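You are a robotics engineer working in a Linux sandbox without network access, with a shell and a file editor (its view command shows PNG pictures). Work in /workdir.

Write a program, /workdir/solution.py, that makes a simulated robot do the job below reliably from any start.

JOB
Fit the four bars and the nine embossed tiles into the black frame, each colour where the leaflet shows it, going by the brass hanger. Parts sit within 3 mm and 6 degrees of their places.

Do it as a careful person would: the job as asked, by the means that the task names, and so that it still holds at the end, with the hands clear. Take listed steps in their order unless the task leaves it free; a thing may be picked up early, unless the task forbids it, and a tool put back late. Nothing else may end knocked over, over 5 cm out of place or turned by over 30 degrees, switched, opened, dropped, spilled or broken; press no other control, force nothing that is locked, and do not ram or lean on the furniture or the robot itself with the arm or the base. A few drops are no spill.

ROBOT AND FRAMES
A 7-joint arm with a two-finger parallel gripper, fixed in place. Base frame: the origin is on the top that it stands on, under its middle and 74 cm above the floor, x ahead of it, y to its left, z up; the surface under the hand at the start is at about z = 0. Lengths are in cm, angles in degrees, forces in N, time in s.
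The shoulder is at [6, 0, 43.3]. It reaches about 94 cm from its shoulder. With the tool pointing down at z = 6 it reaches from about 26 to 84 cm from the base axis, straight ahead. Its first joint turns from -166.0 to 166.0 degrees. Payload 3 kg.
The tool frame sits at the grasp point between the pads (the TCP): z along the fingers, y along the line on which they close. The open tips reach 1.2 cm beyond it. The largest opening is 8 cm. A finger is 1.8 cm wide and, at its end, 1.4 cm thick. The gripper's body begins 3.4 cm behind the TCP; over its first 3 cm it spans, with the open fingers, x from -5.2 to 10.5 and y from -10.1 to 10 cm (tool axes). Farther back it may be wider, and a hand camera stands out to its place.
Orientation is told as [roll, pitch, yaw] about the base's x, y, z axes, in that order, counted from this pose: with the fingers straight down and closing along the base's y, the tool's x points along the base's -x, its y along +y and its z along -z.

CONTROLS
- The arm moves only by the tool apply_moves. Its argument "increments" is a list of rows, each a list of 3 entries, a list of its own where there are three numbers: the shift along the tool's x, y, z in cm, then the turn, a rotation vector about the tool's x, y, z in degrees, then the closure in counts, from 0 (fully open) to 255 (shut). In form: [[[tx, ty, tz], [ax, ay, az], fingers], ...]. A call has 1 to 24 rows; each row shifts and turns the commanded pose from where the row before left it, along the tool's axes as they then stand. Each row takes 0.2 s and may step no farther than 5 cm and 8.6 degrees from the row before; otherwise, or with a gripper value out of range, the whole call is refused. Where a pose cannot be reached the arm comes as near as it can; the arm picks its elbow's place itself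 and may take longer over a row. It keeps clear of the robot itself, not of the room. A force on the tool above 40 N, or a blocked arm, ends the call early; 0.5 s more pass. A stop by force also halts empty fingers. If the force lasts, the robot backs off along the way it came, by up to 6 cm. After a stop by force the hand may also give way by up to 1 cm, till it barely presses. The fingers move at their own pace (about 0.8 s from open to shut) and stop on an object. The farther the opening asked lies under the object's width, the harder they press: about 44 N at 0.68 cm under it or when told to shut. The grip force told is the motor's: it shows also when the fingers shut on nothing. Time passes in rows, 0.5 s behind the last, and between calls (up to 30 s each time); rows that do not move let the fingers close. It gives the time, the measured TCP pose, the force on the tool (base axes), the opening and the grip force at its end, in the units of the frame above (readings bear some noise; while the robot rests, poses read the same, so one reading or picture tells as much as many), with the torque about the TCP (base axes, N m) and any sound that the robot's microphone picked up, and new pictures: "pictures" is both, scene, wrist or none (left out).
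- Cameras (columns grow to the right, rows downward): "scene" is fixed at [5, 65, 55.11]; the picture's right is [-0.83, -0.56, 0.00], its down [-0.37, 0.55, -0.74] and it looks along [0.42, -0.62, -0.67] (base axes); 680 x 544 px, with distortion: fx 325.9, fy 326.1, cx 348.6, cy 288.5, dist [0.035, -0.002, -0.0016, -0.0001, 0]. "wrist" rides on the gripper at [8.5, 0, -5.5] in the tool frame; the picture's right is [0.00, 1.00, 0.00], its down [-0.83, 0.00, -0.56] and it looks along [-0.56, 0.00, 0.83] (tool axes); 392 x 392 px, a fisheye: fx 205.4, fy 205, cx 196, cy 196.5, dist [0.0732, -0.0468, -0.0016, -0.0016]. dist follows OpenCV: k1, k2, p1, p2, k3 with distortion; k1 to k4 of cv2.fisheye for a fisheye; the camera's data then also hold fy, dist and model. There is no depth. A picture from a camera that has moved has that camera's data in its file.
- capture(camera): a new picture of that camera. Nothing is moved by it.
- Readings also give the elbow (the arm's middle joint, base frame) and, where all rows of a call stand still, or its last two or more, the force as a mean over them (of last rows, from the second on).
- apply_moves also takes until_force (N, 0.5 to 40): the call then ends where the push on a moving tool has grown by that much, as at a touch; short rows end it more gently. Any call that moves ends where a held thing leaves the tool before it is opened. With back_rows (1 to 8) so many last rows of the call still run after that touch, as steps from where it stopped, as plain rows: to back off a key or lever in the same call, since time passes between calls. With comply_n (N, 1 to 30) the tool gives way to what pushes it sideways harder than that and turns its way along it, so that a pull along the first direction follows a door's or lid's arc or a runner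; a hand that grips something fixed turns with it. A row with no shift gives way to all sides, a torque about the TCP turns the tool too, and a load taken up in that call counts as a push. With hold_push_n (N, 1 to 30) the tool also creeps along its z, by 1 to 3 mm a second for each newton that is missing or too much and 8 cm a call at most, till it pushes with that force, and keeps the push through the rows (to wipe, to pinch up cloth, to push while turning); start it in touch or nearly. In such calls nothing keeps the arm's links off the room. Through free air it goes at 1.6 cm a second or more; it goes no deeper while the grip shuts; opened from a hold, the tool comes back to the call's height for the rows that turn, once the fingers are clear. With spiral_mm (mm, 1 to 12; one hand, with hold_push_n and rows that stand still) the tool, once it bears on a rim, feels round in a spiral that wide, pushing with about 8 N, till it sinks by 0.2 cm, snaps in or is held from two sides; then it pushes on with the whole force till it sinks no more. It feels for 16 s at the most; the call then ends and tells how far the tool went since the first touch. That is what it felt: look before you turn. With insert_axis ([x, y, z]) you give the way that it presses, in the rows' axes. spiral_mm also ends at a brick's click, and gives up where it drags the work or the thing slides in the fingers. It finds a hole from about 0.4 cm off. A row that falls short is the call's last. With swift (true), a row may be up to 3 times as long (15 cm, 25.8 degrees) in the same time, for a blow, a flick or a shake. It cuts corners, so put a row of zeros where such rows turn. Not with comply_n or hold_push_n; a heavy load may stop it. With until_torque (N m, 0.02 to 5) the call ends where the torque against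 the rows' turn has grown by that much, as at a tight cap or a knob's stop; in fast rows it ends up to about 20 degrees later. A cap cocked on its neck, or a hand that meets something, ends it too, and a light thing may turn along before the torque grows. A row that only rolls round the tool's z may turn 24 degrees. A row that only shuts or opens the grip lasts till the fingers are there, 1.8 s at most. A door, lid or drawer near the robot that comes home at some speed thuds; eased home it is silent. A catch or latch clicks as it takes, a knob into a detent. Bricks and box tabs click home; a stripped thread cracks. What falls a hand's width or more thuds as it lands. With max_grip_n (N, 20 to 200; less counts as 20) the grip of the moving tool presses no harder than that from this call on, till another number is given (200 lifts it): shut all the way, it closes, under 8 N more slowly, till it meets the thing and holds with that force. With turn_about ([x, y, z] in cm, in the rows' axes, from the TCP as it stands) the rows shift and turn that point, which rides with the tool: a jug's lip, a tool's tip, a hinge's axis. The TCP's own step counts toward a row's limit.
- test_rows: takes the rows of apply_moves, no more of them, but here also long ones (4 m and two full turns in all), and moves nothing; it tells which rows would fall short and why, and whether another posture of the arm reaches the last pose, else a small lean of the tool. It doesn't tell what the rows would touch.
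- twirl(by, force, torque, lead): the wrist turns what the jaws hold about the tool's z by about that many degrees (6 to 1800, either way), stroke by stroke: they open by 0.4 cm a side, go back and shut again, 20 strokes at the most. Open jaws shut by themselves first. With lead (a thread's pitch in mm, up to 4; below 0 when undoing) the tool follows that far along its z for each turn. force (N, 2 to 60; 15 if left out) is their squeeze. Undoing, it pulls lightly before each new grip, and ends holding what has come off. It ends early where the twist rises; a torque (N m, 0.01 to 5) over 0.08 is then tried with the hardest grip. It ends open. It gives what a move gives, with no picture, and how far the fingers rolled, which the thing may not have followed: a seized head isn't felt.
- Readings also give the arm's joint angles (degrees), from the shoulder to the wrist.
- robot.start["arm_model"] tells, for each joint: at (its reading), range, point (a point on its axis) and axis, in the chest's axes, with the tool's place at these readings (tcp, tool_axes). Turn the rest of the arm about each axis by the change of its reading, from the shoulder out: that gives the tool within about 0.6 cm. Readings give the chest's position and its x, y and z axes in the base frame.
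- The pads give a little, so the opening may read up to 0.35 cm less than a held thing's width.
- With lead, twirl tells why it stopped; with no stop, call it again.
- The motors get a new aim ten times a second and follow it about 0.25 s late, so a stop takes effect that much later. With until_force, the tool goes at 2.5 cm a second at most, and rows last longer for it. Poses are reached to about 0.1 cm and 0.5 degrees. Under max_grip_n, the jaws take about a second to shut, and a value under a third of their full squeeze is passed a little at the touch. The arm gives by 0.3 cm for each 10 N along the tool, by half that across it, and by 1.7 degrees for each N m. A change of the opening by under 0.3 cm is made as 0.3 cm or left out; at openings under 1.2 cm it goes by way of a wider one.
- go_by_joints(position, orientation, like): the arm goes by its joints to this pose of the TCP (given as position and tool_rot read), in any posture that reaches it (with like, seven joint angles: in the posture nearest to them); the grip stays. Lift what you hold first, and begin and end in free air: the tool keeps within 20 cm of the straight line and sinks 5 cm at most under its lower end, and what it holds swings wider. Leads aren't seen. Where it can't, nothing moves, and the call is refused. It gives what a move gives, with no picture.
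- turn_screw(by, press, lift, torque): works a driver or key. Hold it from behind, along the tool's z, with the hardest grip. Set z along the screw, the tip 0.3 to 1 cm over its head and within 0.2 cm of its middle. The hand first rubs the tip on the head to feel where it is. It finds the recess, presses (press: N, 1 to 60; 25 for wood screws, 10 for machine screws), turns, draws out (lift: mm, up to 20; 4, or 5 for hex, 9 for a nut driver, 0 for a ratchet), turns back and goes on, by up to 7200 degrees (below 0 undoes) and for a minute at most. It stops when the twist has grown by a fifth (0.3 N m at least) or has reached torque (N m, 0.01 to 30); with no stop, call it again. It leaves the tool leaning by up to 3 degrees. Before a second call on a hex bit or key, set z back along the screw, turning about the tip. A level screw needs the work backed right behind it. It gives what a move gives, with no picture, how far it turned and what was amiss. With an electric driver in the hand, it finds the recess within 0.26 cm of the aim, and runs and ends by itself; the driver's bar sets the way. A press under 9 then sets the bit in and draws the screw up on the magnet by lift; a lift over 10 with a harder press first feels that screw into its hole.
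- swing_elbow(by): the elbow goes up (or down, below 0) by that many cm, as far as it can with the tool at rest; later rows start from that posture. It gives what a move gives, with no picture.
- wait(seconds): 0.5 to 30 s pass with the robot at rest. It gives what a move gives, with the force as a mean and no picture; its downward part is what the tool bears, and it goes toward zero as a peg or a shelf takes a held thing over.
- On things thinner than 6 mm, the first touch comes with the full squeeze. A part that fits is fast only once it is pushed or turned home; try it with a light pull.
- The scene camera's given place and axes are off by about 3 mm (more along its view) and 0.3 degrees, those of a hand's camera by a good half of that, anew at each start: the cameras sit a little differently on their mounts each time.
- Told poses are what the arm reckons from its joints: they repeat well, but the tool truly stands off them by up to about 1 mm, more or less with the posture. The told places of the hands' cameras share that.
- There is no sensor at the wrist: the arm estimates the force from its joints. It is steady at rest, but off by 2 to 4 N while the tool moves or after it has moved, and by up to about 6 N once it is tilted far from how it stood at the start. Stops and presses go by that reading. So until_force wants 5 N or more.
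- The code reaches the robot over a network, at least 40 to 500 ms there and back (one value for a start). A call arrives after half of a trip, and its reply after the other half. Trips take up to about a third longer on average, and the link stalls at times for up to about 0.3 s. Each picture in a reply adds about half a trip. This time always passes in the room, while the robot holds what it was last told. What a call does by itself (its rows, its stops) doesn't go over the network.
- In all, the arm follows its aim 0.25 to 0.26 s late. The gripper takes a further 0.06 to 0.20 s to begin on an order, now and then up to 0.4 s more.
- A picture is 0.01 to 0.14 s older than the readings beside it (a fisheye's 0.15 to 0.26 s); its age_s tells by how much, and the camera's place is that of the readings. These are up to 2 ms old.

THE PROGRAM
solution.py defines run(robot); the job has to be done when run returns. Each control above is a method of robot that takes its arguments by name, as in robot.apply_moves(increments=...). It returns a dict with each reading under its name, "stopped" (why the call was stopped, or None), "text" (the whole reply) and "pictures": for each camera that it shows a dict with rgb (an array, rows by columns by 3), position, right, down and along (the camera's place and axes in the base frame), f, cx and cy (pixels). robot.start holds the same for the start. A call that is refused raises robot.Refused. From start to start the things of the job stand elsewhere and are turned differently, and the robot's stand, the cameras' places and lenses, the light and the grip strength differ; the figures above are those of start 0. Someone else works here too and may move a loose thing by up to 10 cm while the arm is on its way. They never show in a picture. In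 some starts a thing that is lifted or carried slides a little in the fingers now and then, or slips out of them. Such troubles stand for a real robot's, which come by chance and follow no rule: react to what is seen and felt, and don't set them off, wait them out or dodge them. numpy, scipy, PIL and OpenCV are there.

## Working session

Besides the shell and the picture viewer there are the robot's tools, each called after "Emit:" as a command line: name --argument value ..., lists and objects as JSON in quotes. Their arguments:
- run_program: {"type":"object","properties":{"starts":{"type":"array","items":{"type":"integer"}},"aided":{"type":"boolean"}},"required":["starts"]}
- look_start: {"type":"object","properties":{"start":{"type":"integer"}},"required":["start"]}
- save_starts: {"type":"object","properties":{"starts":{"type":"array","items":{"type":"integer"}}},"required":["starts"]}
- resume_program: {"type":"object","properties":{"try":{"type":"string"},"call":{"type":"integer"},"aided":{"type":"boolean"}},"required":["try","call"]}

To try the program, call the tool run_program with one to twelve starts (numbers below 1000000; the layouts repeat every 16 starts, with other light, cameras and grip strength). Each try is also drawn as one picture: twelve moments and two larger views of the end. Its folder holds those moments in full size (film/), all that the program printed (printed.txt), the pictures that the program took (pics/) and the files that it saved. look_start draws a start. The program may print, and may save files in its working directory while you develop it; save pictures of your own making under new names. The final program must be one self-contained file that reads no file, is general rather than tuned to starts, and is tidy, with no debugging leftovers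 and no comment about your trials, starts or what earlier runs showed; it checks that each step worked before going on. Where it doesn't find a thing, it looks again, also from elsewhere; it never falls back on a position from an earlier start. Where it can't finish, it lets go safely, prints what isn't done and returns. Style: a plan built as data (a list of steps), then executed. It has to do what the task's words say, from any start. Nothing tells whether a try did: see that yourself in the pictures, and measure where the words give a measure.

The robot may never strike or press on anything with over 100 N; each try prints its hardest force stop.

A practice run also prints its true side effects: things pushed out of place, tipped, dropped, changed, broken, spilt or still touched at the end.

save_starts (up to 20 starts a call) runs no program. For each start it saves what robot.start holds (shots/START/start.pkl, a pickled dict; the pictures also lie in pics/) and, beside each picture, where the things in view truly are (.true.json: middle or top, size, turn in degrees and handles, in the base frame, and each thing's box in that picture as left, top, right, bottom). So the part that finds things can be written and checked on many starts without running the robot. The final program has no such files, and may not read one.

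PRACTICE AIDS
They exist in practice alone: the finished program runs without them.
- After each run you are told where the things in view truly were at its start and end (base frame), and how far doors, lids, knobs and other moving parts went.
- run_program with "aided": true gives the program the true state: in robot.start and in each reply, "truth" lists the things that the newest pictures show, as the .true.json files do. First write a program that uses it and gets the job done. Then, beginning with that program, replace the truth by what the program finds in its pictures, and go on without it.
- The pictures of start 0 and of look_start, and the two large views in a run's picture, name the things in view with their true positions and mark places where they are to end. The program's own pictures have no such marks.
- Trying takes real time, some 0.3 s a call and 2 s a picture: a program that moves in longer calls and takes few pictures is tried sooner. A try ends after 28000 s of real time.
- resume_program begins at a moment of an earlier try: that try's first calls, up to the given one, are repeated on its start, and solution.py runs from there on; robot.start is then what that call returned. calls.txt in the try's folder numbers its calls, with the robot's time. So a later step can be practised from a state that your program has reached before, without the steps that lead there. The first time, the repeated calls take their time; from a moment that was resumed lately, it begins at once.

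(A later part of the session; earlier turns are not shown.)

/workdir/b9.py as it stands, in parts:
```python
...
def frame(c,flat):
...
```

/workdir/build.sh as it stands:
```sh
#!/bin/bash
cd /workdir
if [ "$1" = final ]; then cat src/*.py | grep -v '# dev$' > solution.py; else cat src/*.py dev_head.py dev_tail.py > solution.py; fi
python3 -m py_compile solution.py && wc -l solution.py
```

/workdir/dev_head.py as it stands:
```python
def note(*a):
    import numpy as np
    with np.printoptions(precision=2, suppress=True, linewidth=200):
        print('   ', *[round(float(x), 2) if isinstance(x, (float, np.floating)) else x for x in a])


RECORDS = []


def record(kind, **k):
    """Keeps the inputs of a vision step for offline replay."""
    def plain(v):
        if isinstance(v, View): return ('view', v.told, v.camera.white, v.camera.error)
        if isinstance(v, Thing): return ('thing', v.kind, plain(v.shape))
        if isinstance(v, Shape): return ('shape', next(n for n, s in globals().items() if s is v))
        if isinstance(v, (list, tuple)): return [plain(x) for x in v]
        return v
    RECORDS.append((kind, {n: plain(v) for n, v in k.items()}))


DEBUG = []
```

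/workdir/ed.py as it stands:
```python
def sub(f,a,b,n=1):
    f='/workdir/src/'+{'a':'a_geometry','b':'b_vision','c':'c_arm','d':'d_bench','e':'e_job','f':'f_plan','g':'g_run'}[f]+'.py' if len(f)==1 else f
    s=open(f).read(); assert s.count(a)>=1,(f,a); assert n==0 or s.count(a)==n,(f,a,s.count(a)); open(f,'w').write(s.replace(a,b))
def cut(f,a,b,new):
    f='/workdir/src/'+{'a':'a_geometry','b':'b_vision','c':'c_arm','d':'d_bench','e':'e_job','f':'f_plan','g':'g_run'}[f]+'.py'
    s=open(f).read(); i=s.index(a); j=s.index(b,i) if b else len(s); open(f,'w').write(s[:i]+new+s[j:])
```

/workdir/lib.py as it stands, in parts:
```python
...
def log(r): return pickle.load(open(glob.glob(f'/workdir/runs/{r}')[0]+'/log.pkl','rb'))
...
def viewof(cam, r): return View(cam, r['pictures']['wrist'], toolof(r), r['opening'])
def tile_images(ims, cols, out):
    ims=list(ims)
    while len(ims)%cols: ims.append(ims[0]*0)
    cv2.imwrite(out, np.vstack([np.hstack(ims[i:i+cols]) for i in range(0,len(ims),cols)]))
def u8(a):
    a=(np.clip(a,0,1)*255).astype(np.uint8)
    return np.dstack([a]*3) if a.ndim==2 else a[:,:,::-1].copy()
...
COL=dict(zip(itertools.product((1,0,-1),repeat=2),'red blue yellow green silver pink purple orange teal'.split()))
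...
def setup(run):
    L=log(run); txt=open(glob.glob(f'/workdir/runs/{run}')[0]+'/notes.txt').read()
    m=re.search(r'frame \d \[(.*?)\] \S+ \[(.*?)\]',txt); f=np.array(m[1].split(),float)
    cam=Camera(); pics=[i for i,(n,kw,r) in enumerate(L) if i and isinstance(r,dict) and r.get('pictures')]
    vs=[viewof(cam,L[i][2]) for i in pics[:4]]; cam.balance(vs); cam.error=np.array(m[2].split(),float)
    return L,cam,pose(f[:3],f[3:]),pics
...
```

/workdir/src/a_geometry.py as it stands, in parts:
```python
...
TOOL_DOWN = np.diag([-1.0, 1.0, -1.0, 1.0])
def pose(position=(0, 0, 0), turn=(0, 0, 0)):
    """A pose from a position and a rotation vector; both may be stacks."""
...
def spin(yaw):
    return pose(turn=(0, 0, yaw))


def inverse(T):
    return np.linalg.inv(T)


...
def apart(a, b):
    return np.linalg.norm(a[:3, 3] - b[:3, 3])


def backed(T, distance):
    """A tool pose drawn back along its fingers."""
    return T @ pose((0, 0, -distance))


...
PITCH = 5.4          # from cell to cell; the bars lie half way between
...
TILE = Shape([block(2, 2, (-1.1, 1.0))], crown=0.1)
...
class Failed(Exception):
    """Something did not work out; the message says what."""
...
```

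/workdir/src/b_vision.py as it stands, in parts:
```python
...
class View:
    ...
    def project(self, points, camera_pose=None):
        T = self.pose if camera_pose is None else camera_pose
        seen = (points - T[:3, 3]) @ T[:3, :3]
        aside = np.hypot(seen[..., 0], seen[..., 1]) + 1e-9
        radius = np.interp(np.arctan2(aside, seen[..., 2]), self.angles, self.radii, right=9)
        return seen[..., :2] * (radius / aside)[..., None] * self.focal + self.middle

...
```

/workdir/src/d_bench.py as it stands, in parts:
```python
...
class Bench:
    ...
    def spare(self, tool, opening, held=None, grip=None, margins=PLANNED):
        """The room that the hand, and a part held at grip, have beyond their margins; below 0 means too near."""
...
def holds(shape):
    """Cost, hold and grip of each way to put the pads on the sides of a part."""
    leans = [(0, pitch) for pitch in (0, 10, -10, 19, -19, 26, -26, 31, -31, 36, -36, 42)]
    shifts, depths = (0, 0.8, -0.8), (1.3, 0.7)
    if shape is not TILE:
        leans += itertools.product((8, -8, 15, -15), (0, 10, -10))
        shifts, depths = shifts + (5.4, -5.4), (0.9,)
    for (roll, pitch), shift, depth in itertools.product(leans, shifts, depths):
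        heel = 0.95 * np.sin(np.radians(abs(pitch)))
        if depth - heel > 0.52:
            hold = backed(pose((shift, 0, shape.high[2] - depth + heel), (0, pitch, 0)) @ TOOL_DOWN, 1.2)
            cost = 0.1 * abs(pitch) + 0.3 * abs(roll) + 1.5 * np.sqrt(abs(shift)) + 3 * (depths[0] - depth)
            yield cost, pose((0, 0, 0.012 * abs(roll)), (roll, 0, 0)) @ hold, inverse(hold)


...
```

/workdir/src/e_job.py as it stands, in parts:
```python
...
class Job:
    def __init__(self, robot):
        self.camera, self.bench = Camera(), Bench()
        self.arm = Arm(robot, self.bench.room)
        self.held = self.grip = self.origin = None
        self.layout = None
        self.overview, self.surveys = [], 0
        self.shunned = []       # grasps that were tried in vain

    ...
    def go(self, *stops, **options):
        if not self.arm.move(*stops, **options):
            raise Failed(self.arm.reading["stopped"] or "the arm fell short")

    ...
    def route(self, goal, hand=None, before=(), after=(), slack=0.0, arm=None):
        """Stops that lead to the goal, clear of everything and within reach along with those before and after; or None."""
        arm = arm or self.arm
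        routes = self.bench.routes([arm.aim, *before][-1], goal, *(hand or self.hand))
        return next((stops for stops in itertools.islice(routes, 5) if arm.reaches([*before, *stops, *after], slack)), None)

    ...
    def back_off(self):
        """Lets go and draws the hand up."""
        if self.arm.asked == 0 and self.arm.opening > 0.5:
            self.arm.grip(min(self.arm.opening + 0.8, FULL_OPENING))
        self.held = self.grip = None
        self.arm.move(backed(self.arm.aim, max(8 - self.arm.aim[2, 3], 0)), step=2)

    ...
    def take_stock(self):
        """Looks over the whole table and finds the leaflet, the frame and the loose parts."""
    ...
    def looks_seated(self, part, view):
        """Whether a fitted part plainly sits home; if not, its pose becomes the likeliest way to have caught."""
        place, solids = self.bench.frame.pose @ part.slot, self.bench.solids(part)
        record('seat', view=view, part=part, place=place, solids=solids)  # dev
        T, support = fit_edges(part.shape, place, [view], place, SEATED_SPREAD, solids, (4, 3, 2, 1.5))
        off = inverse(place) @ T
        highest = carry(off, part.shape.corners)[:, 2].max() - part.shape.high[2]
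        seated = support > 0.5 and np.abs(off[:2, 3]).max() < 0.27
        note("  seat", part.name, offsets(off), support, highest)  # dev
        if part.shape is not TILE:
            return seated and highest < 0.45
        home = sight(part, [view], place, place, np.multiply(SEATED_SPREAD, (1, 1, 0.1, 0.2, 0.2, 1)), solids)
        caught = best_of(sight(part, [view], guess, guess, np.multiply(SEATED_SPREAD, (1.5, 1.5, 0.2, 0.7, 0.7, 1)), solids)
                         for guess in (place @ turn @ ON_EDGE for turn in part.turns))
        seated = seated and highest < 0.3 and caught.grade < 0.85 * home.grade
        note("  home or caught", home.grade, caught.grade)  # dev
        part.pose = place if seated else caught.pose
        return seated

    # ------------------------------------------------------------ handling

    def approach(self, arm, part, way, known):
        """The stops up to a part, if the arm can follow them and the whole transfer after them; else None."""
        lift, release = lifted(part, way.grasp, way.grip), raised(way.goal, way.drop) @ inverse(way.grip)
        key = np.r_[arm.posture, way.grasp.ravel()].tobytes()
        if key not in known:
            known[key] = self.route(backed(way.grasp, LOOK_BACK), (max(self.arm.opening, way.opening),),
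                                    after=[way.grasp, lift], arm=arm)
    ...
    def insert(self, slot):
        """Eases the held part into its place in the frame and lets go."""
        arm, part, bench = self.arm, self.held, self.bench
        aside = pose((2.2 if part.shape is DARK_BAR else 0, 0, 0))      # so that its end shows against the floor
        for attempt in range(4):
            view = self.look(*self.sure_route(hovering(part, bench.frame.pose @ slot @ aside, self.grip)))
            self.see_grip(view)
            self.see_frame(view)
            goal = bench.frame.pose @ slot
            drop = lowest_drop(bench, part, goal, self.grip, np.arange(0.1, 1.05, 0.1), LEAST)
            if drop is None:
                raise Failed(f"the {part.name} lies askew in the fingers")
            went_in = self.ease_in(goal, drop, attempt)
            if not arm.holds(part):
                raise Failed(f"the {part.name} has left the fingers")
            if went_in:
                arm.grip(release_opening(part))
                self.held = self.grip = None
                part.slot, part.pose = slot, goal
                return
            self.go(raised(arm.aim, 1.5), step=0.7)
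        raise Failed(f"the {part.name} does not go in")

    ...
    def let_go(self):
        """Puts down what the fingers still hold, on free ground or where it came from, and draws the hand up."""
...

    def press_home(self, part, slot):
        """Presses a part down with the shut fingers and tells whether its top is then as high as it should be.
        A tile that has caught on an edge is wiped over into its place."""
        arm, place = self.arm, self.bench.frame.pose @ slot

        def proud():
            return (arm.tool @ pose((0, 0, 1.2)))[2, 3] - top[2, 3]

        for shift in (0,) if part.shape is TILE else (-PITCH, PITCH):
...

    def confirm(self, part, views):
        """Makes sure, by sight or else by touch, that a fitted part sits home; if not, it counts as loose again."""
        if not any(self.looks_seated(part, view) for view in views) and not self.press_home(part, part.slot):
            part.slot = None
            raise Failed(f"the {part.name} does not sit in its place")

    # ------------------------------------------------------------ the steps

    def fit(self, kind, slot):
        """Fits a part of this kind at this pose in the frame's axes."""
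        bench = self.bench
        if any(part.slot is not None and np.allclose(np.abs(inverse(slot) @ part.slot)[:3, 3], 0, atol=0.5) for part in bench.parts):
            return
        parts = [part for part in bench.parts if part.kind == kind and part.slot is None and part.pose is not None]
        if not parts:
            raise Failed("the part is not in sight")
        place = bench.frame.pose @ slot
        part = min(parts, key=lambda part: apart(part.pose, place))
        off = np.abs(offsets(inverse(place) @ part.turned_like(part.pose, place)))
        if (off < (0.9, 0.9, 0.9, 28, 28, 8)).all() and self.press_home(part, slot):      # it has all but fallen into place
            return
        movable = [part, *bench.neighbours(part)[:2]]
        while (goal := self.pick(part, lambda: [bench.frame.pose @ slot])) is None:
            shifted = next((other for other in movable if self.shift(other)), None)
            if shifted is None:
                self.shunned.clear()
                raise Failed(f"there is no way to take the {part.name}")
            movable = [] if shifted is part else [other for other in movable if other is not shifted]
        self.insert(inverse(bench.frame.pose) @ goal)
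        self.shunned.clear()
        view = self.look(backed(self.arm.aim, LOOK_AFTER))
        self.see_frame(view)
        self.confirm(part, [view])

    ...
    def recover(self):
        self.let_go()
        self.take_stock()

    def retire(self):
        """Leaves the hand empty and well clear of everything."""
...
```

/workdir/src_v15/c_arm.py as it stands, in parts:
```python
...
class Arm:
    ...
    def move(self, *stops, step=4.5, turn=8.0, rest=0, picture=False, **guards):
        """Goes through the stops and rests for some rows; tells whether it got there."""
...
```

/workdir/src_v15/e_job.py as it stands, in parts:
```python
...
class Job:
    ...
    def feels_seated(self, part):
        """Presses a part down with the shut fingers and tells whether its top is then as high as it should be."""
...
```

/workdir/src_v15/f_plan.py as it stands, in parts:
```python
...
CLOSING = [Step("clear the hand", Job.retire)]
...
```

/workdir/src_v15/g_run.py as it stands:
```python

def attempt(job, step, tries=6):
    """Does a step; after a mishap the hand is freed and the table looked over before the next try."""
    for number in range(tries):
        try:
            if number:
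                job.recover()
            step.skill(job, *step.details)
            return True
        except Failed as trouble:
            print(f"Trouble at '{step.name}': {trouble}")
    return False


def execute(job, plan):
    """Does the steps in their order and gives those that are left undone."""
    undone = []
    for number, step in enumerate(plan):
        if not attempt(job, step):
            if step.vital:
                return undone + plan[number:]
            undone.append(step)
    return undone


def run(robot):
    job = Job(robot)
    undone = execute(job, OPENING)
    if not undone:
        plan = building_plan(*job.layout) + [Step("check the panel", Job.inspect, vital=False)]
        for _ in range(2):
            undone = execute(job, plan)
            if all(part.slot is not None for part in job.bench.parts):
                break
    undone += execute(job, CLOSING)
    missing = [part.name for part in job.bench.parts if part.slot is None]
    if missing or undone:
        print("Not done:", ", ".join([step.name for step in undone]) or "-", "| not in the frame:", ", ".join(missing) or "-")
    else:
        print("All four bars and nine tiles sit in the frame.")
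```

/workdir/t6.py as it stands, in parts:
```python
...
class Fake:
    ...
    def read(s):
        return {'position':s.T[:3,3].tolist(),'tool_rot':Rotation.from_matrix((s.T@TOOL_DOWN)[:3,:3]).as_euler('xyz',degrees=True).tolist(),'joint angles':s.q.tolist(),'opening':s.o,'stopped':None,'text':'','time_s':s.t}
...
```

Emit:
run_program --starts '[17,19]' --aided true

```text
start 17: the program ran to its end; ended at 1532 s after 766 calls; force stops 0; side effects: none; picture: runs/017_start17/film.png
truly, at the start (base frame, cm): tile frame middle [30.5, 23.4, 0.9], turned -89.0 degrees; dark bar middle [17.7, 49.9, 1.4], turned -50.0 degrees; dark bar middle [31.7, 51.9, 1.4], turned -94.0 degrees; pale bar middle [26.7, 52.2, 1.4], turned -94.0 degrees; pale bar middle [41.0, 43.1, 1.4], turned -74.0 degrees; purple embossed tile middle [26.5, -1.8, 1.9], turned -99.0 degrees; orange embossed tile middle [35.2, -6.3, 1.9], turned 160.0 degrees; teal embossed tile middle [19.0, -0.6, 1.9], turned -99.0 degrees; green embossed tile middle [17.8, -8.1, 1.9], turned -99.0 degrees; silver embossed tile middle [38.8, 7.3, 1.9], turned -29.0 degrees; pink embossed tile middle [20.3, 6.9, 1.9], turned -99.0 degrees; red embossed tile middle [40.8, -0.5, 1.9], turned 133.0 degrees; blue embossed tile middle [27.8, 5.7, 1.9], turned -99.0 degrees; yellow embossed tile middle [25.8, -14.5, 1.9], turned -118.0 degrees; tile panel leaflet middle [55.9, 28.1, 13.3], turned -89.0 degrees; inked tile board middle [27.4, -2.9, 0.4], turned -99.0 degrees
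truly, at the end (base frame, cm): tile frame middle [32.1, 23.4, 0.9], turned -90.0 degrees; dark bar middle [28.8, 23.3, 1.2], turned -90.0 degrees; dark bar middle [34.2, 23.3, 1.2], turned -90.0 degrees; pale bar middle [31.5, 20.6, 1.2], turned -180.0 degrees; pale bar middle [31.4, 26.1, 1.2], turned -180.0 degrees; purple embossed tile middle [26.0, 28.8, 1.7], turned -91.0 degrees; orange embossed tile middle [26.2, 23.3, 1.7], turned -180.0 degrees; teal embossed tile middle [26.0, 18.0, 1.7], turned -90.0 degrees; green embossed tile middle [31.5, 28.7, 1.7], turned -90.0 degrees; silver embossed tile middle [31.4, 23.4, 1.7], turned 0.0 degrees; pink embossed tile middle [31.5, 17.9, 1.7], turned 0.0 degrees; red embossed tile middle [36.9, 28.8, 1.7], turned -180.0 degrees; blue embossed tile middle [36.8, 23.3, 1.7], turned 0.0 degrees; yellow embossed tile middle [36.8, 17.9, 1.7], turned -90.0 degrees; tile panel leaflet middle [55.9, 28.1, 13.3], turned -89.0 degrees; inked tile board middle [27.4, -2.9, 0.4], turned -99.0 degrees
folded 0 0 [ 36.  -1.  16.  46.  -4. 164.] [  -7.   11.    4.  152.    4.   48. -177.]
 694       press teal tile 1.23
 695       pressed and wiped teal tile [ 0.1 -1.   0. ] 0.91 [-1.5  2.9  9.2]
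 696 Trouble at 'fit the teal tile': the teal tile does not sit in its place
 711       press teal tile 1.08
 712       pressed and wiped teal tile [-0.97  0.24  0.  ] 0.02 [ 1.8 -1.8  8.6]
 732       press orange tile 1.22
 733       pressed and wiped orange tile [ 0.26 -0.96  0.  ] 1.02 [-2.8  4.4  9.7]
 734 Trouble at 'fit the orange tile': the orange tile does not sit in its place
 748       press orange tile 1.13
 749       pressed and wiped orange tile [0.73 0.69 0.  ] 0.04 [-3.5 -2.2  8.6]
 759       press red tile 0.02
 763       press yellow tile 0.03
 766     unfolded 0 0 [38. 18. 19.  0. -0.  1.] [ 28.   3.   1. 162.  -0.  15.  29.]
 766 All four bars and nine tiles sit in the frame.

start 19: the program ran to its end; ended at 2047 s after 822 calls; force stops 1, the hardest at 40 N; side effects: none; picture: runs/017_start19/film.png
truly, at the start (base frame, cm): tile frame middle [29.1, 26.2, 0.9], turned -90.0 degrees; dark bar middle [17.3, 46.2, 1.4], turned -89.0 degrees; dark bar middle [29.3, 50.8, 1.4], turned 77.0 degrees; pale bar middle [25.3, 51.7, 1.4], turned -98.0 degrees; pale bar middle [41.4, 54.1, 1.4], turned -57.0 degrees; purple embossed tile middle [31.2, -2.1, 1.9], turned -134.0 degrees; orange embossed tile middle [39.4, -9.7, 1.9], turned 90.0 degrees; teal embossed tile middle [20.7, -0.6, 1.9], turned -87.0 degrees; green embossed tile middle [23.5, -14.9, 1.8], turned 76.0 degrees; silver embossed tile middle [37.4, 10.3, 1.9], turned -34.0 degrees; pink embossed tile middle [20.4, 7.0, 1.9], turned -87.0 degrees; red embossed tile middle [38.9, 1.6, 1.9], turned 118.0 degrees; blue embossed tile middle [28.3, 9.6, 1.9], turned 140.0 degrees; yellow embossed tile middle [31.8, -12.8, 1.9], turned 143.0 degrees; tile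 panel leaflet middle [55.2, 21.8, 13.3], turned -89.0 degrees; inked tile board middle [29.4, -1.2, 0.4], turned -87.0 degrees
truly, at the end (base frame, cm): tile frame middle [29.2, 29.2, 0.9], turned -92.0 degrees; dark bar middle [31.2, 29.1, 1.2], turned -92.0 degrees; dark bar middle [25.8, 29.3, 1.2], turned 88.0 degrees; pale bar middle [28.6, 32.0, 1.2], turned 178.0 degrees; pale bar middle [28.4, 26.5, 1.2], turned -2.0 degrees; purple embossed tile middle [23.2, 34.8, 1.7], turned -92.0 degrees; orange embossed tile middle [23.0, 29.5, 1.7], turned 178.0 degrees; teal embossed tile middle [22.9, 24.1, 1.7], turned -92.0 degrees; green embossed tile middle [28.7, 34.7, 1.7], turned 87.0 degrees; silver embossed tile middle [28.4, 29.1, 1.7], turned -2.0 degrees; pink embossed tile middle [28.3, 23.9, 1.7], turned -92.0 degrees; red embossed tile middle [34.2, 34.5, 1.7], turned 178.0 degrees; blue embossed tile middle [33.9, 29.1, 1.7], turned 178.0 degrees; yellow embossed tile middle [33.7, 23.7, 1.7], turned 178.0 degrees; tile panel leaflet middle [55.2, 21.8, 13.3], turned -89.0 degrees; frame bar board middle [28.9, 52.3, 0.4], turned -97.0 degrees
ile': stopped in row 8: the force on the tool changed by as much as was asked; the commanded pose now lies on the row
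 733       press orange tile 1.02
 734       pressed and wiped orange tile [-0.96  0.26  0.  ] 0.07 [ 2.1 -1.2  8.4]
 744       press purple tile 0.06
 748       press silver tile 1.61
 749       pressed and wiped silver tile [-0.04 -1.    0.  ] 1.34 [ 2.1  2.7 11.1]
 750 Trouble at 'check the panel': the silver tile does not sit in its place
 767       press yellow tile 0.05
 772       press purple tile 0.07
 774     unfolded 0 0 [ 36.  29.  16.   4.   5. -14.] [ 36.  14.   8. 151.  17.  15.  42.]
 777     staging silver tile
 777 Trouble at 'fit the silver tile': there is no way to take the silver tile
 819       press purple tile 0.04
 822     unfolded 0 0 [38. 35. 19.  0.  0. -2.] [ 47.  15.   0. 142.   0.  23.  49.]
 822 All four bars and nine tiles sit in the frame.
```

```bash
cd /workdir && cat > ev.sh <<'EOF'
#!/bin/bash
for r in "$@"; do echo == $r; grep -E 'DROP|MISPLACE|Trouble|press|CRASH|hardest|force stop' runs/$r/notes.txt | sed -E 's/  */ /g; s/Trouble at .fit the [a-z ]*.: /! /; s/ 0\. 0\. 0\. / /; s/ 0\. 0\. 0\. 0\. //; s/the //g; s/ is not seen in fingers/ gone/; s/pressed and wiped [a-z]* tile/wipe/; s/ \[[^]]*\]$/&/; s/does not sit in its place/out/; s/force on tool changed.*/touch/; s/ tile//' | uniq -f1 | cut -c1-70 | head -${N:-80} | tr '\n' ';'; echo; done
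EOF
chmod +x ev.sh; ./ev.sh 017_start17 017_start19 | sed -E 's/(wipe \[[^]]*\] [-0-9.]*) \[[^]]*\]/\1/g'
```

```text
== 017_start17
 29 MISPLACE dark bar [-0.54 0.39 0. ]; 37 press dark bar 1.12; 38 ! dark bar out; 81 MISPLACE dark bar [0.85 0.25 0. ]; 89 press dark bar 0.22; 93 press dark bar 1.06; 94 ! dark bar out; 139 MISPLACE pale bar [0.22 0.42 0. ]; 148 press pale bar 1.25; 149 ! pale bar out; 193 ! pale bar does not go in; 247 MISPLACE pale bar [ 0.44 -0.5 0. ]; 255 press pale bar 1.2; 256 ! pale bar out; 303 MISPLACE red [-0.42 0.39 0. ]; 311 press red 1.23; 312 wipe [ 0.14 -0.99 0. ] 0.85; 313 ! red out; 325 press red 0.79; 326 wipe [0.99 0.16 0. ] 0.0; 339 MISPLACE yellow [0.44 0.65 0. ]; 347 press yellow 1.24; 348 wipe [-0.13 -0.99 0. ] 0.88; 349 ! yellow out; 361 press yellow 0.96; 362 wipe [-1. -0.07 0. ] 0.71; 388 press yellow 0.03; 401 MISPLACE blue [-0.56 0.31 0. ]; 409 press blue 1.2; 410 wipe [1. 0. 0.] 0.85; 411 ! blue out; 424 press blue 1.01; 425 wipe [-0.03 1. 0. ] 0.74; 461 MISPLACE green [-0.34 0.42 0. ]; 469 press green 1.18; 470 wipe [ 0.97 -0.23 0. ] 0.98; 471 ! green out; 483 press green 1.03; 484 wipe [-0.07 -1. 0. ] 0.8; 485 ! there is no way to take green; 497 press green 1.05; 498 wipe [-0.15 -0.99 0. ] 0.01; 511 MISPLACE pink [-0.17 0.72 0. ]; 519 press pink 1.11; 520 wipe [0.07 1. 0. ] 0.83; 521 ! pink out; 536 press pink 1.14; 537 wipe [0.17 0.98 0. ] 0.86; 574 MISPLACE silver [-0.18 -0.48 0. ]; 582 press silver 1.21; 583 wipe [-0.03 -1. 0. ] 0.87; 584 ! silver out; 598 press silver 0.87; 599 wipe [-0.89 0.45 0. ] 0.01; 612 MISPLACE purple [0.74 0.11 0. ]; 620 press purple 0.84; 621 wipe [-1. -0.03 0. ] 0.59; 622 ! purple out; 635 press purple 0.91; 636 wipe [-1. 0.01 0. ] 0.63; 686 MISPLACE teal [-0.21 -0.43 0. ]; 694 press teal 1.23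; 695 wipe [ 0.1 -1. 0. ] 0.91; 696 ! teal out; 711 press teal 1.08; 712 wipe [-0.97 0.24 0. ] 0.02; 724 MISPLACE orange [0.36 0.4 0. ]; 732 press orange 1.22; 733 wipe [ 0.26 -0.96 0. ] 1.02; 734 ! orange out; 748 press orange 1.13; 749 wipe [0.73 0.69 0. ] 0.04; 759 press red 0.02; 763 press yellow 0.03;
== 017_start19
 29 MISPLACE dark bar [ 0.39 -0.26 0. ]; 37 press dark bar 1.24; 38 ! dark bar out; 84 MISPLACE dark bar [-0.66 -0.3 0. ]; 92 press dark bar 1.17; 93 ! dark bar out; 106 press dark bar 0.31; 134 ! pale bar is not where it was; 156 MISPLACE pale bar [0.6 0.41 0. ]; 164 press pale bar 1.3; 165 ! pale bar out; 211 MISPLACE pale bar [0.31 0.34 0. ]; 228 MISPLACE red [-0.86 0.2 0. ]; 236 press red 0.91; 237 wipe [-0.08 1. 0. ] 0.57; 238 ! red out; 251 press red 1.12; 252 wipe [0.09 1. 0. ] 0.08; 265 MISPLACE yellow [-0.45 -0.24 0. ]; 273 press yellow 1.3; 274 wipe [0.96 0.27 0. ] 0.96; 275 ! yellow out; 287 press yellow 1.1; 288 wipe [-0.05 1. 0. ] 0.77; 338 MISPLACE blue [-0.43 -0.26 0. ]; 346 press blue 1.22; 347 wipe [-0.99 0.12 0. ] 0.82; 348 ! blue out; 360 press blue 1.01; 361 wipe [0.3 0.95 0. ] 0.03; 374 MISPLACE green [ 0.14 -0.56 0. ]; 382 press green 1.16; 383 wipe [-0.01 1. 0. ] 0.91; 384 ! green out; 396 press green 1.14; 397 wipe [0.19 0.98 0. ] 0.12; 409 MISPLACE pink [ 0.35 -0.59 0. ]; 417 press pink 1.13; 418 wipe [-0.03 1. 0. ] 0.77; 419 ! pink out; 431 press pink 1.11; 432 wipe [0.03 1. 0. ] 0.75; 433 ! there is no way to take pink; 446 press pink 1.12; 447 wipe [0.12 0.99 0. ] 0.79; 448 ! there is no way to take pink; 460 press pink 1.28; 461 wipe [0.21 0.98 0. ] 1.31; 462 ! there is no way to take pink; 475 press pink 1.1; 476 wipe [0.24 0.97 0. ] 0.03; 488 MISPLACE silver [-0.53 -0.56 0. ]; 504 ! frame is not where it was; 543 MISPLACE purple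 [0.14 0.84 0. ]; 551 press purple 1.1; 552 wipe [0.05 1. 0. ] 0.74; 553 ! purple out; 568 press purple 1.14; 569 wipe [0.17 0.99 0. ] 0.8; 606 MISPLACE teal [ 0.79 -0.43 0. ]; 614 press teal 1.23; 615 wipe [-1. -0.01 0. ] 1.11; 616 ! teal out; 629 press teal 1.05; 630 wipe [0.02 1. 0. ] 0.03; 644 MISPLACE orange [ 0.09 -0.53 0. ]; 652 press orange 3.58; 653 wipe [-0.98 0.22 0. ] 3.44; 654 ! orange out; 670 ! stopped in row 7: touch; 719 ! stopped in row 8: touch; 733 press orange 1.02; 734 wipe [-0.96 0.26 0. ] 0.07; 744 press purple 0.06; 748 press silver 1.61; 749 wipe [-0.04 -1. 0. ] 1.34; 750 Trouble at 'check panel': silver out; 767 press yellow 0.05; 772 press purple 0.07; 777 ! there is no way to take silver;
```

```bash
cd /workdir && export OMP_NUM_THREADS=1; grep -n '##' runs/017_start19/notes.txt | grep -v 'as was asked' | grep -v 'test_rows' | cut -c1-170 | head; cat > t31.py <<'EOF'
from lib import *
for run in sys.argv[1:]:
    L=log(run); txt=open(f'runs/{run}/notes.txt').read()
    def rel(i,kind,step):
        while 0<i<len(L):
            r=L[i][2]
            if isinstance(r,dict) and r.get('pictures'):
                t=[t for t in r.get('truth',[]) if t['name'].startswith(kind)]; f=[t for t in r.get('truth',[]) if t['name']=='tile frame']
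                if t and f:
                    F=pose(np.array(f[0]['centre'])*(1,1,0),(0,0,f[0]['yaw']+90))@pose((-.65,0,0)); c=[k for k,v in COL.items() if v==kind][0]
                    return np.r_[t[0]['centre']-(F@pose((5.4*c[0],5.4*c[1],1.7)))[:3,3],t[0]['tilt']]
            i+=step
    for m in re.finditer(r'(\d+) +pressed and wiped (\w+) tile \[(.*?)\] (\S+)',txt):
        i=int(m[1]); print(i,m[2],m[3],m[4],rel(i,m[2],-1),rel(i,m[2],1))
EOF
python3 t31.py 017_start19 | head -20
```

```text
306: 461       ## 461 apply_moves stopped in row 5: the force on the tool passed its limit at 40 N (the readings are from after the stop); the commanded pose is now
237 red -0.08  1.    0.   0.57 [-0.05 -0.4   0.6  21.  ] [-0.05 -0.4   0.6  21.  ]
252 red 0.09 1.   0.   0.08 [-0.05 -0.4   0.6  21.  ] [0.05 0.1  0.   0.  ]
274 yellow 0.96 0.27 0.   0.96 [-0.55 -0.3   1.2   0.  ] [ 0.05 -0.3   0.6  21.  ]
288 yellow -0.05  1.    0.   0.77 [ 0.05 -0.3   0.6  21.  ] [ 0.05 -0.1   0.6  20.  ]
347 blue -0.99  0.12  0.   0.82 [ 0.25 -0.6   1.2   0.  ] [-0.15 -0.2   0.6  20.  ]
361 blue 0.3  0.95 0.   0.03 [-0.15 -0.2   0.6  20.  ] [0.05 0.1  0.   0.  ]
383 green -0.01  1.    0.   0.91 [-0.05 -0.4   0.6  22.  ] [-0.05  0.    0.5  19.  ]
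397 green 0.19 0.98 0.   0.12 [-0.05  0.    0.5  19.  ] [0.05 0.   0.   0.  ]
418 pink -0.03  1.    0.   0.77 [-0.05 -0.6   0.6  23.  ] [-0.05 -0.5   0.6  22.  ]
432 pink 0.03 1.   0.   0.75 [-0.05 -0.5   0.6  22.  ] [-0.15 -0.5   0.6  22.  ]
447 pink 0.12 0.99 0.   0.79 [-0.15 -0.5   0.6  22.  ] [-0.15 -0.3   0.6  21.  ]
461 pink 0.21 0.98 0.   1.31 [-0.15 -0.3   0.6  21.  ] [-0.05 -0.2   0.6  20.  ]
476 pink 0.24 0.97 0.   0.03 [-0.05 -0.2   0.6  20.  ] [-0.15  0.    0.    0.  ]
552 purple 0.05 1.   0.   0.74 [-0.14 -0.61  0.6  23.  ] [-0.14 -0.51  0.6  23.  ]
569 purple 0.17 0.99 0.   0.8 [-0.14 -0.51  0.6  23.  ] [-0.14 -0.51  0.6  22.  ]
615 teal -1.   -0.01  0.   1.11 [ 0.73 -0.41  1.2   0.  ] [ 0.03 -0.21  0.6  20.  ]
630 teal 0.02 1.   0.   0.03 [ 0.03 -0.21  0.6  20.  ] [0.03 0.09 0.   0.  ]
653 orange -0.98  0.22  0.   3.44 [ 0.05 -0.11  1.6  57.  ] [ 0.05 -0.01  1.6  56.  ]
734 orange -0.96  0.26  0.   0.07 [ 0.15 -0.01  0.6  20.  ] [-0.05  0.09  0.    0.  ]
749 silver -0.04 -1.    0.   1.34 [-0.35  0.28  1.   23.  ] [-0.35  0.18  1.   21.  ]
```

```bash
cd /workdir && export OMP_NUM_THREADS=1; python3 - <<'EOF'
from ed import *
sub('e','''        """Whether a fitted part plainly sits home; if not, its pose becomes the likeliest way to have caught."""
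''','''        """Whether a fitted part plainly sits home, and not with an edge caught on a wall."""
''')
cut('e','''        seated = seated and highest < 0.3 and caught''','    # ------------------------------------------------------------ handling','''        note("  home or caught", home.grade, caught.grade)  # dev
        return seated and highest < 0.3 and caught.grade < 0.85 * home.grade

''')
cut('e','    def press_home','    def confirm','''    def feels_seated(self, part, slot):
        """Presses a part down with the shut fingers and tells whether its top is then as high as it should be."""
        arm = self.arm
        for shift in (0,) if part.shape is TILE else (-PITCH, PITCH):
            top = self.bench.frame.pose @ slot @ pose((shift, 0, part.shape.high[2]))
            tips = (top @ spin(yaw) @ pose(turn=(0, pitch, 0)) @ TOOL_DOWN for pitch in (0, 15, -15) for yaw in range(0, 360, 90))
            arm.asked = 0
            for tip in tips:
                touch = backed(tip, 0.8)
                stops = self.bench.spare(touch, 0, part) > 0 and self.route(backed(tip, 5.5), after=[touch], slack=0.7)
                if stops:
                    break
            else:
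                raise Failed(f"the {part.name} can't be reached")
            self.go(*stops, rest=3)
            arm.move(backed(tip, 0.6), step=0.2, until_force=10)
            proud = (arm.tool @ pose((0, 0, 1.2)))[2, 3] - top[2, 3]
            note("  press", part.name, proud)  # dev
            self.back_off()
            if abs(proud) > 0.3:
                return False
        return True

''')
sub('e','self.press_home(part, part.slot)','self.feels_seated(part, part.slot)')
sub('e','''        if (off < (0.9, 0.9, 0.9, 28, 28, 8)).all() and self.press_home(part, slot):      # it has all but fallen into place
            return
''','''        if (off < (0.5, 0.5, 0.5, 12, 12, 7)).all() and self.feels_seated(part, slot):      # it has fallen into its place
            part.slot, part.pose = slot, place
            return
''')
sub('e','''        if any(part.slot is not None and np.allclose(np.abs(inverse(slot) @ part.slot)[:3, 3], 0, atol=0.5) for part in bench.parts):
            return
''','''        for part in bench.fitted:
            if apart(part.slot, slot) < 0.5:
                if part is self.unchecked:
                    self.confirm(part, [])
                return
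''')
sub('e','''                part.slot, part.pose = slot, goal
''','''                part.slot, part.pose, self.unchecked = slot, goal, part
''')
sub('e','''            raise Failed(f"the {part.name} does not sit in its place")
''','''            raise Failed(f"the {part.name} does not sit in its place")
        self.unchecked = None
''')
sub('e','''        self.held = self.grip = self.origin = None
''','''        self.held = self.grip = self.origin = None
        self.unchecked = None       # a part that was let go in the frame and not yet seen or felt to sit home
''')
sub('d','''    for (roll, pitch), shift, depth in itertools.product(leans, shifts, depths):
''','''    ways = list(itertools.product(leans, shifts, depths))
    if shape is TILE:       # by its raised end, when it has caught on a wall between other tiles
        ways += itertools.product([(0, 19), (0, -19)], (1.2, -1.2), (0.9,))
    for (roll, pitch), shift, depth in ways:
''')
EOF
cat > t32.py <<'EOF'
from lib import *
L,cam,F,pics=setup('016_start21'); ims=[]
for i in pics:
    if 338<i<400:
        r=L[i][2]; t=[t for t in r.get('truth',[]) if t['name'].startswith('yellow')]
        if t:
            v=viewof(cam,r); p=v.project(np.array([t[0]['centre']]))[0]
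            if (p>35).all() and (p<357).all() and len(ims)<8:
                x,y=p.astype(int); ims.append(cv2.resize(u8(v.raw)[y-35:y+35,x-35:x+35],(280,280),interpolation=cv2.INTER_CUBIC)[::-1,::-1]); print(i,t[0]['centre'],t[0]['yaw'],t[0]['tilt'],v.pose[:3,3])
tile_images(ims,4,'m.png')
EOF
python3 t32.py
```

```text
342 [40.9, 27.2, 2.0] 146.0 90 [20.8  54.09 31.9 ]
344 [40.9, 27.2, 2.0] 146.0 90 [24.73 34.12 31.9 ]
346 [40.9, 27.2, 2.0] 146.0 90 [27.75 12.1  31.87]
351 [40.9, 27.2, 2.0] 146.0 90 [ 28.12 -11.31  31.88]
353 [40.9, 27.2, 2.0] 146.0 90 [28.1   3.64 31.87]
355 [40.9, 27.2, 2.0] 146.0 90 [25.12 25.65 31.92]
357 [40.9, 27.2, 2.0] 146.0 90 [21.12 45.58 31.88]
360 [40.9, 27.2, 2.0] 146.0 90 [21.21 62.59 31.86]
```

View /workdir/m.png

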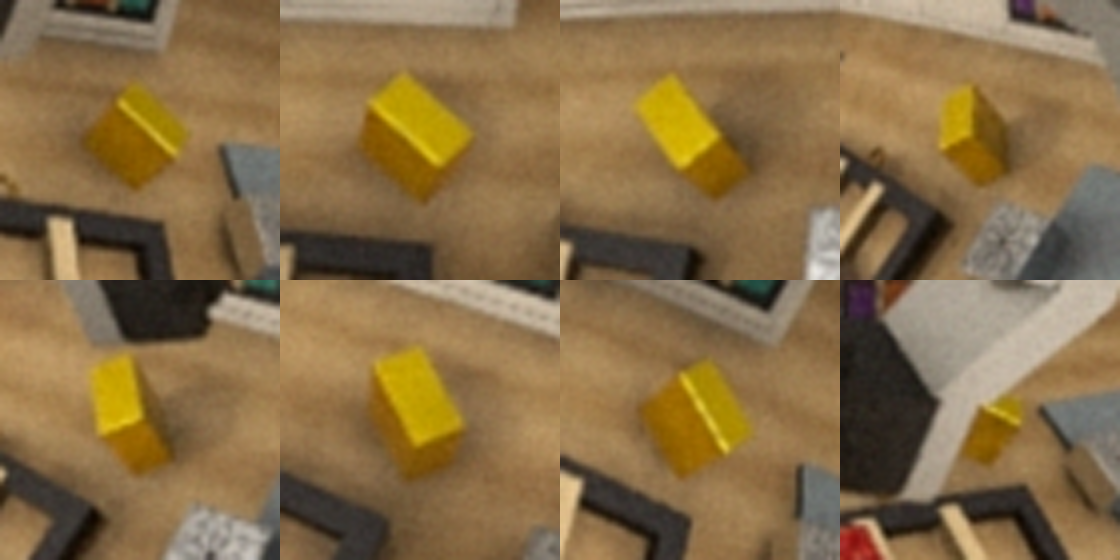

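```bash
cd /workdir && export OMP_NUM_THREADS=1; python3 - <<'EOF'
from ed import *
cut('g','def attempt','def execute','''def attempt(job, step, tries=6):
    """Does a step; after a mishap the hand is freed and the table looked over before anything else is tried."""
    for _ in range(tries):
        try:
            if job.shaken:
                job.recover()
            step.skill(job, *step.details)
            return True
        except (Failed, job.arm.robot.Refused, ValueError) as trouble:
            print(f"Trouble at '{step.name}': {trouble}")
            job.shaken = True
    return False


''')
sub('e','''        self.let_go()
        self.take_stock()
''','''        self.let_go()
        self.take_stock()
        self.shaken = False
''')
sub('e','''        self.layout = None
''','''        self.shaken = False         # something has gone wrong since the last survey
        self.layout = None
''')
sub('g','''    undone += execute(job, CLOSING)
''','''    job.shaken = False
    undone += execute(job, CLOSING)
''')
EOF
cat src/g_run.py | head -5; grep -n "def attempt" src/*.py; sed -i "s/except (Failed, job.arm.robot.Refused, ValueError) as trouble:/&\n            if not isinstance(trouble, Failed): import traceback; print('CRASH', traceback.format_exc())  # dev/" src/g_run.py; ./build.sh
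```

```text
def attempt(job, step, tries=6):
    """Does a step; after a mishap the hand is freed and the table looked over before anything else is tried."""
    for _ in range(tries):
src/g_run.py:3:def attempt(job, step, tries=6):
1666 solution.py
```

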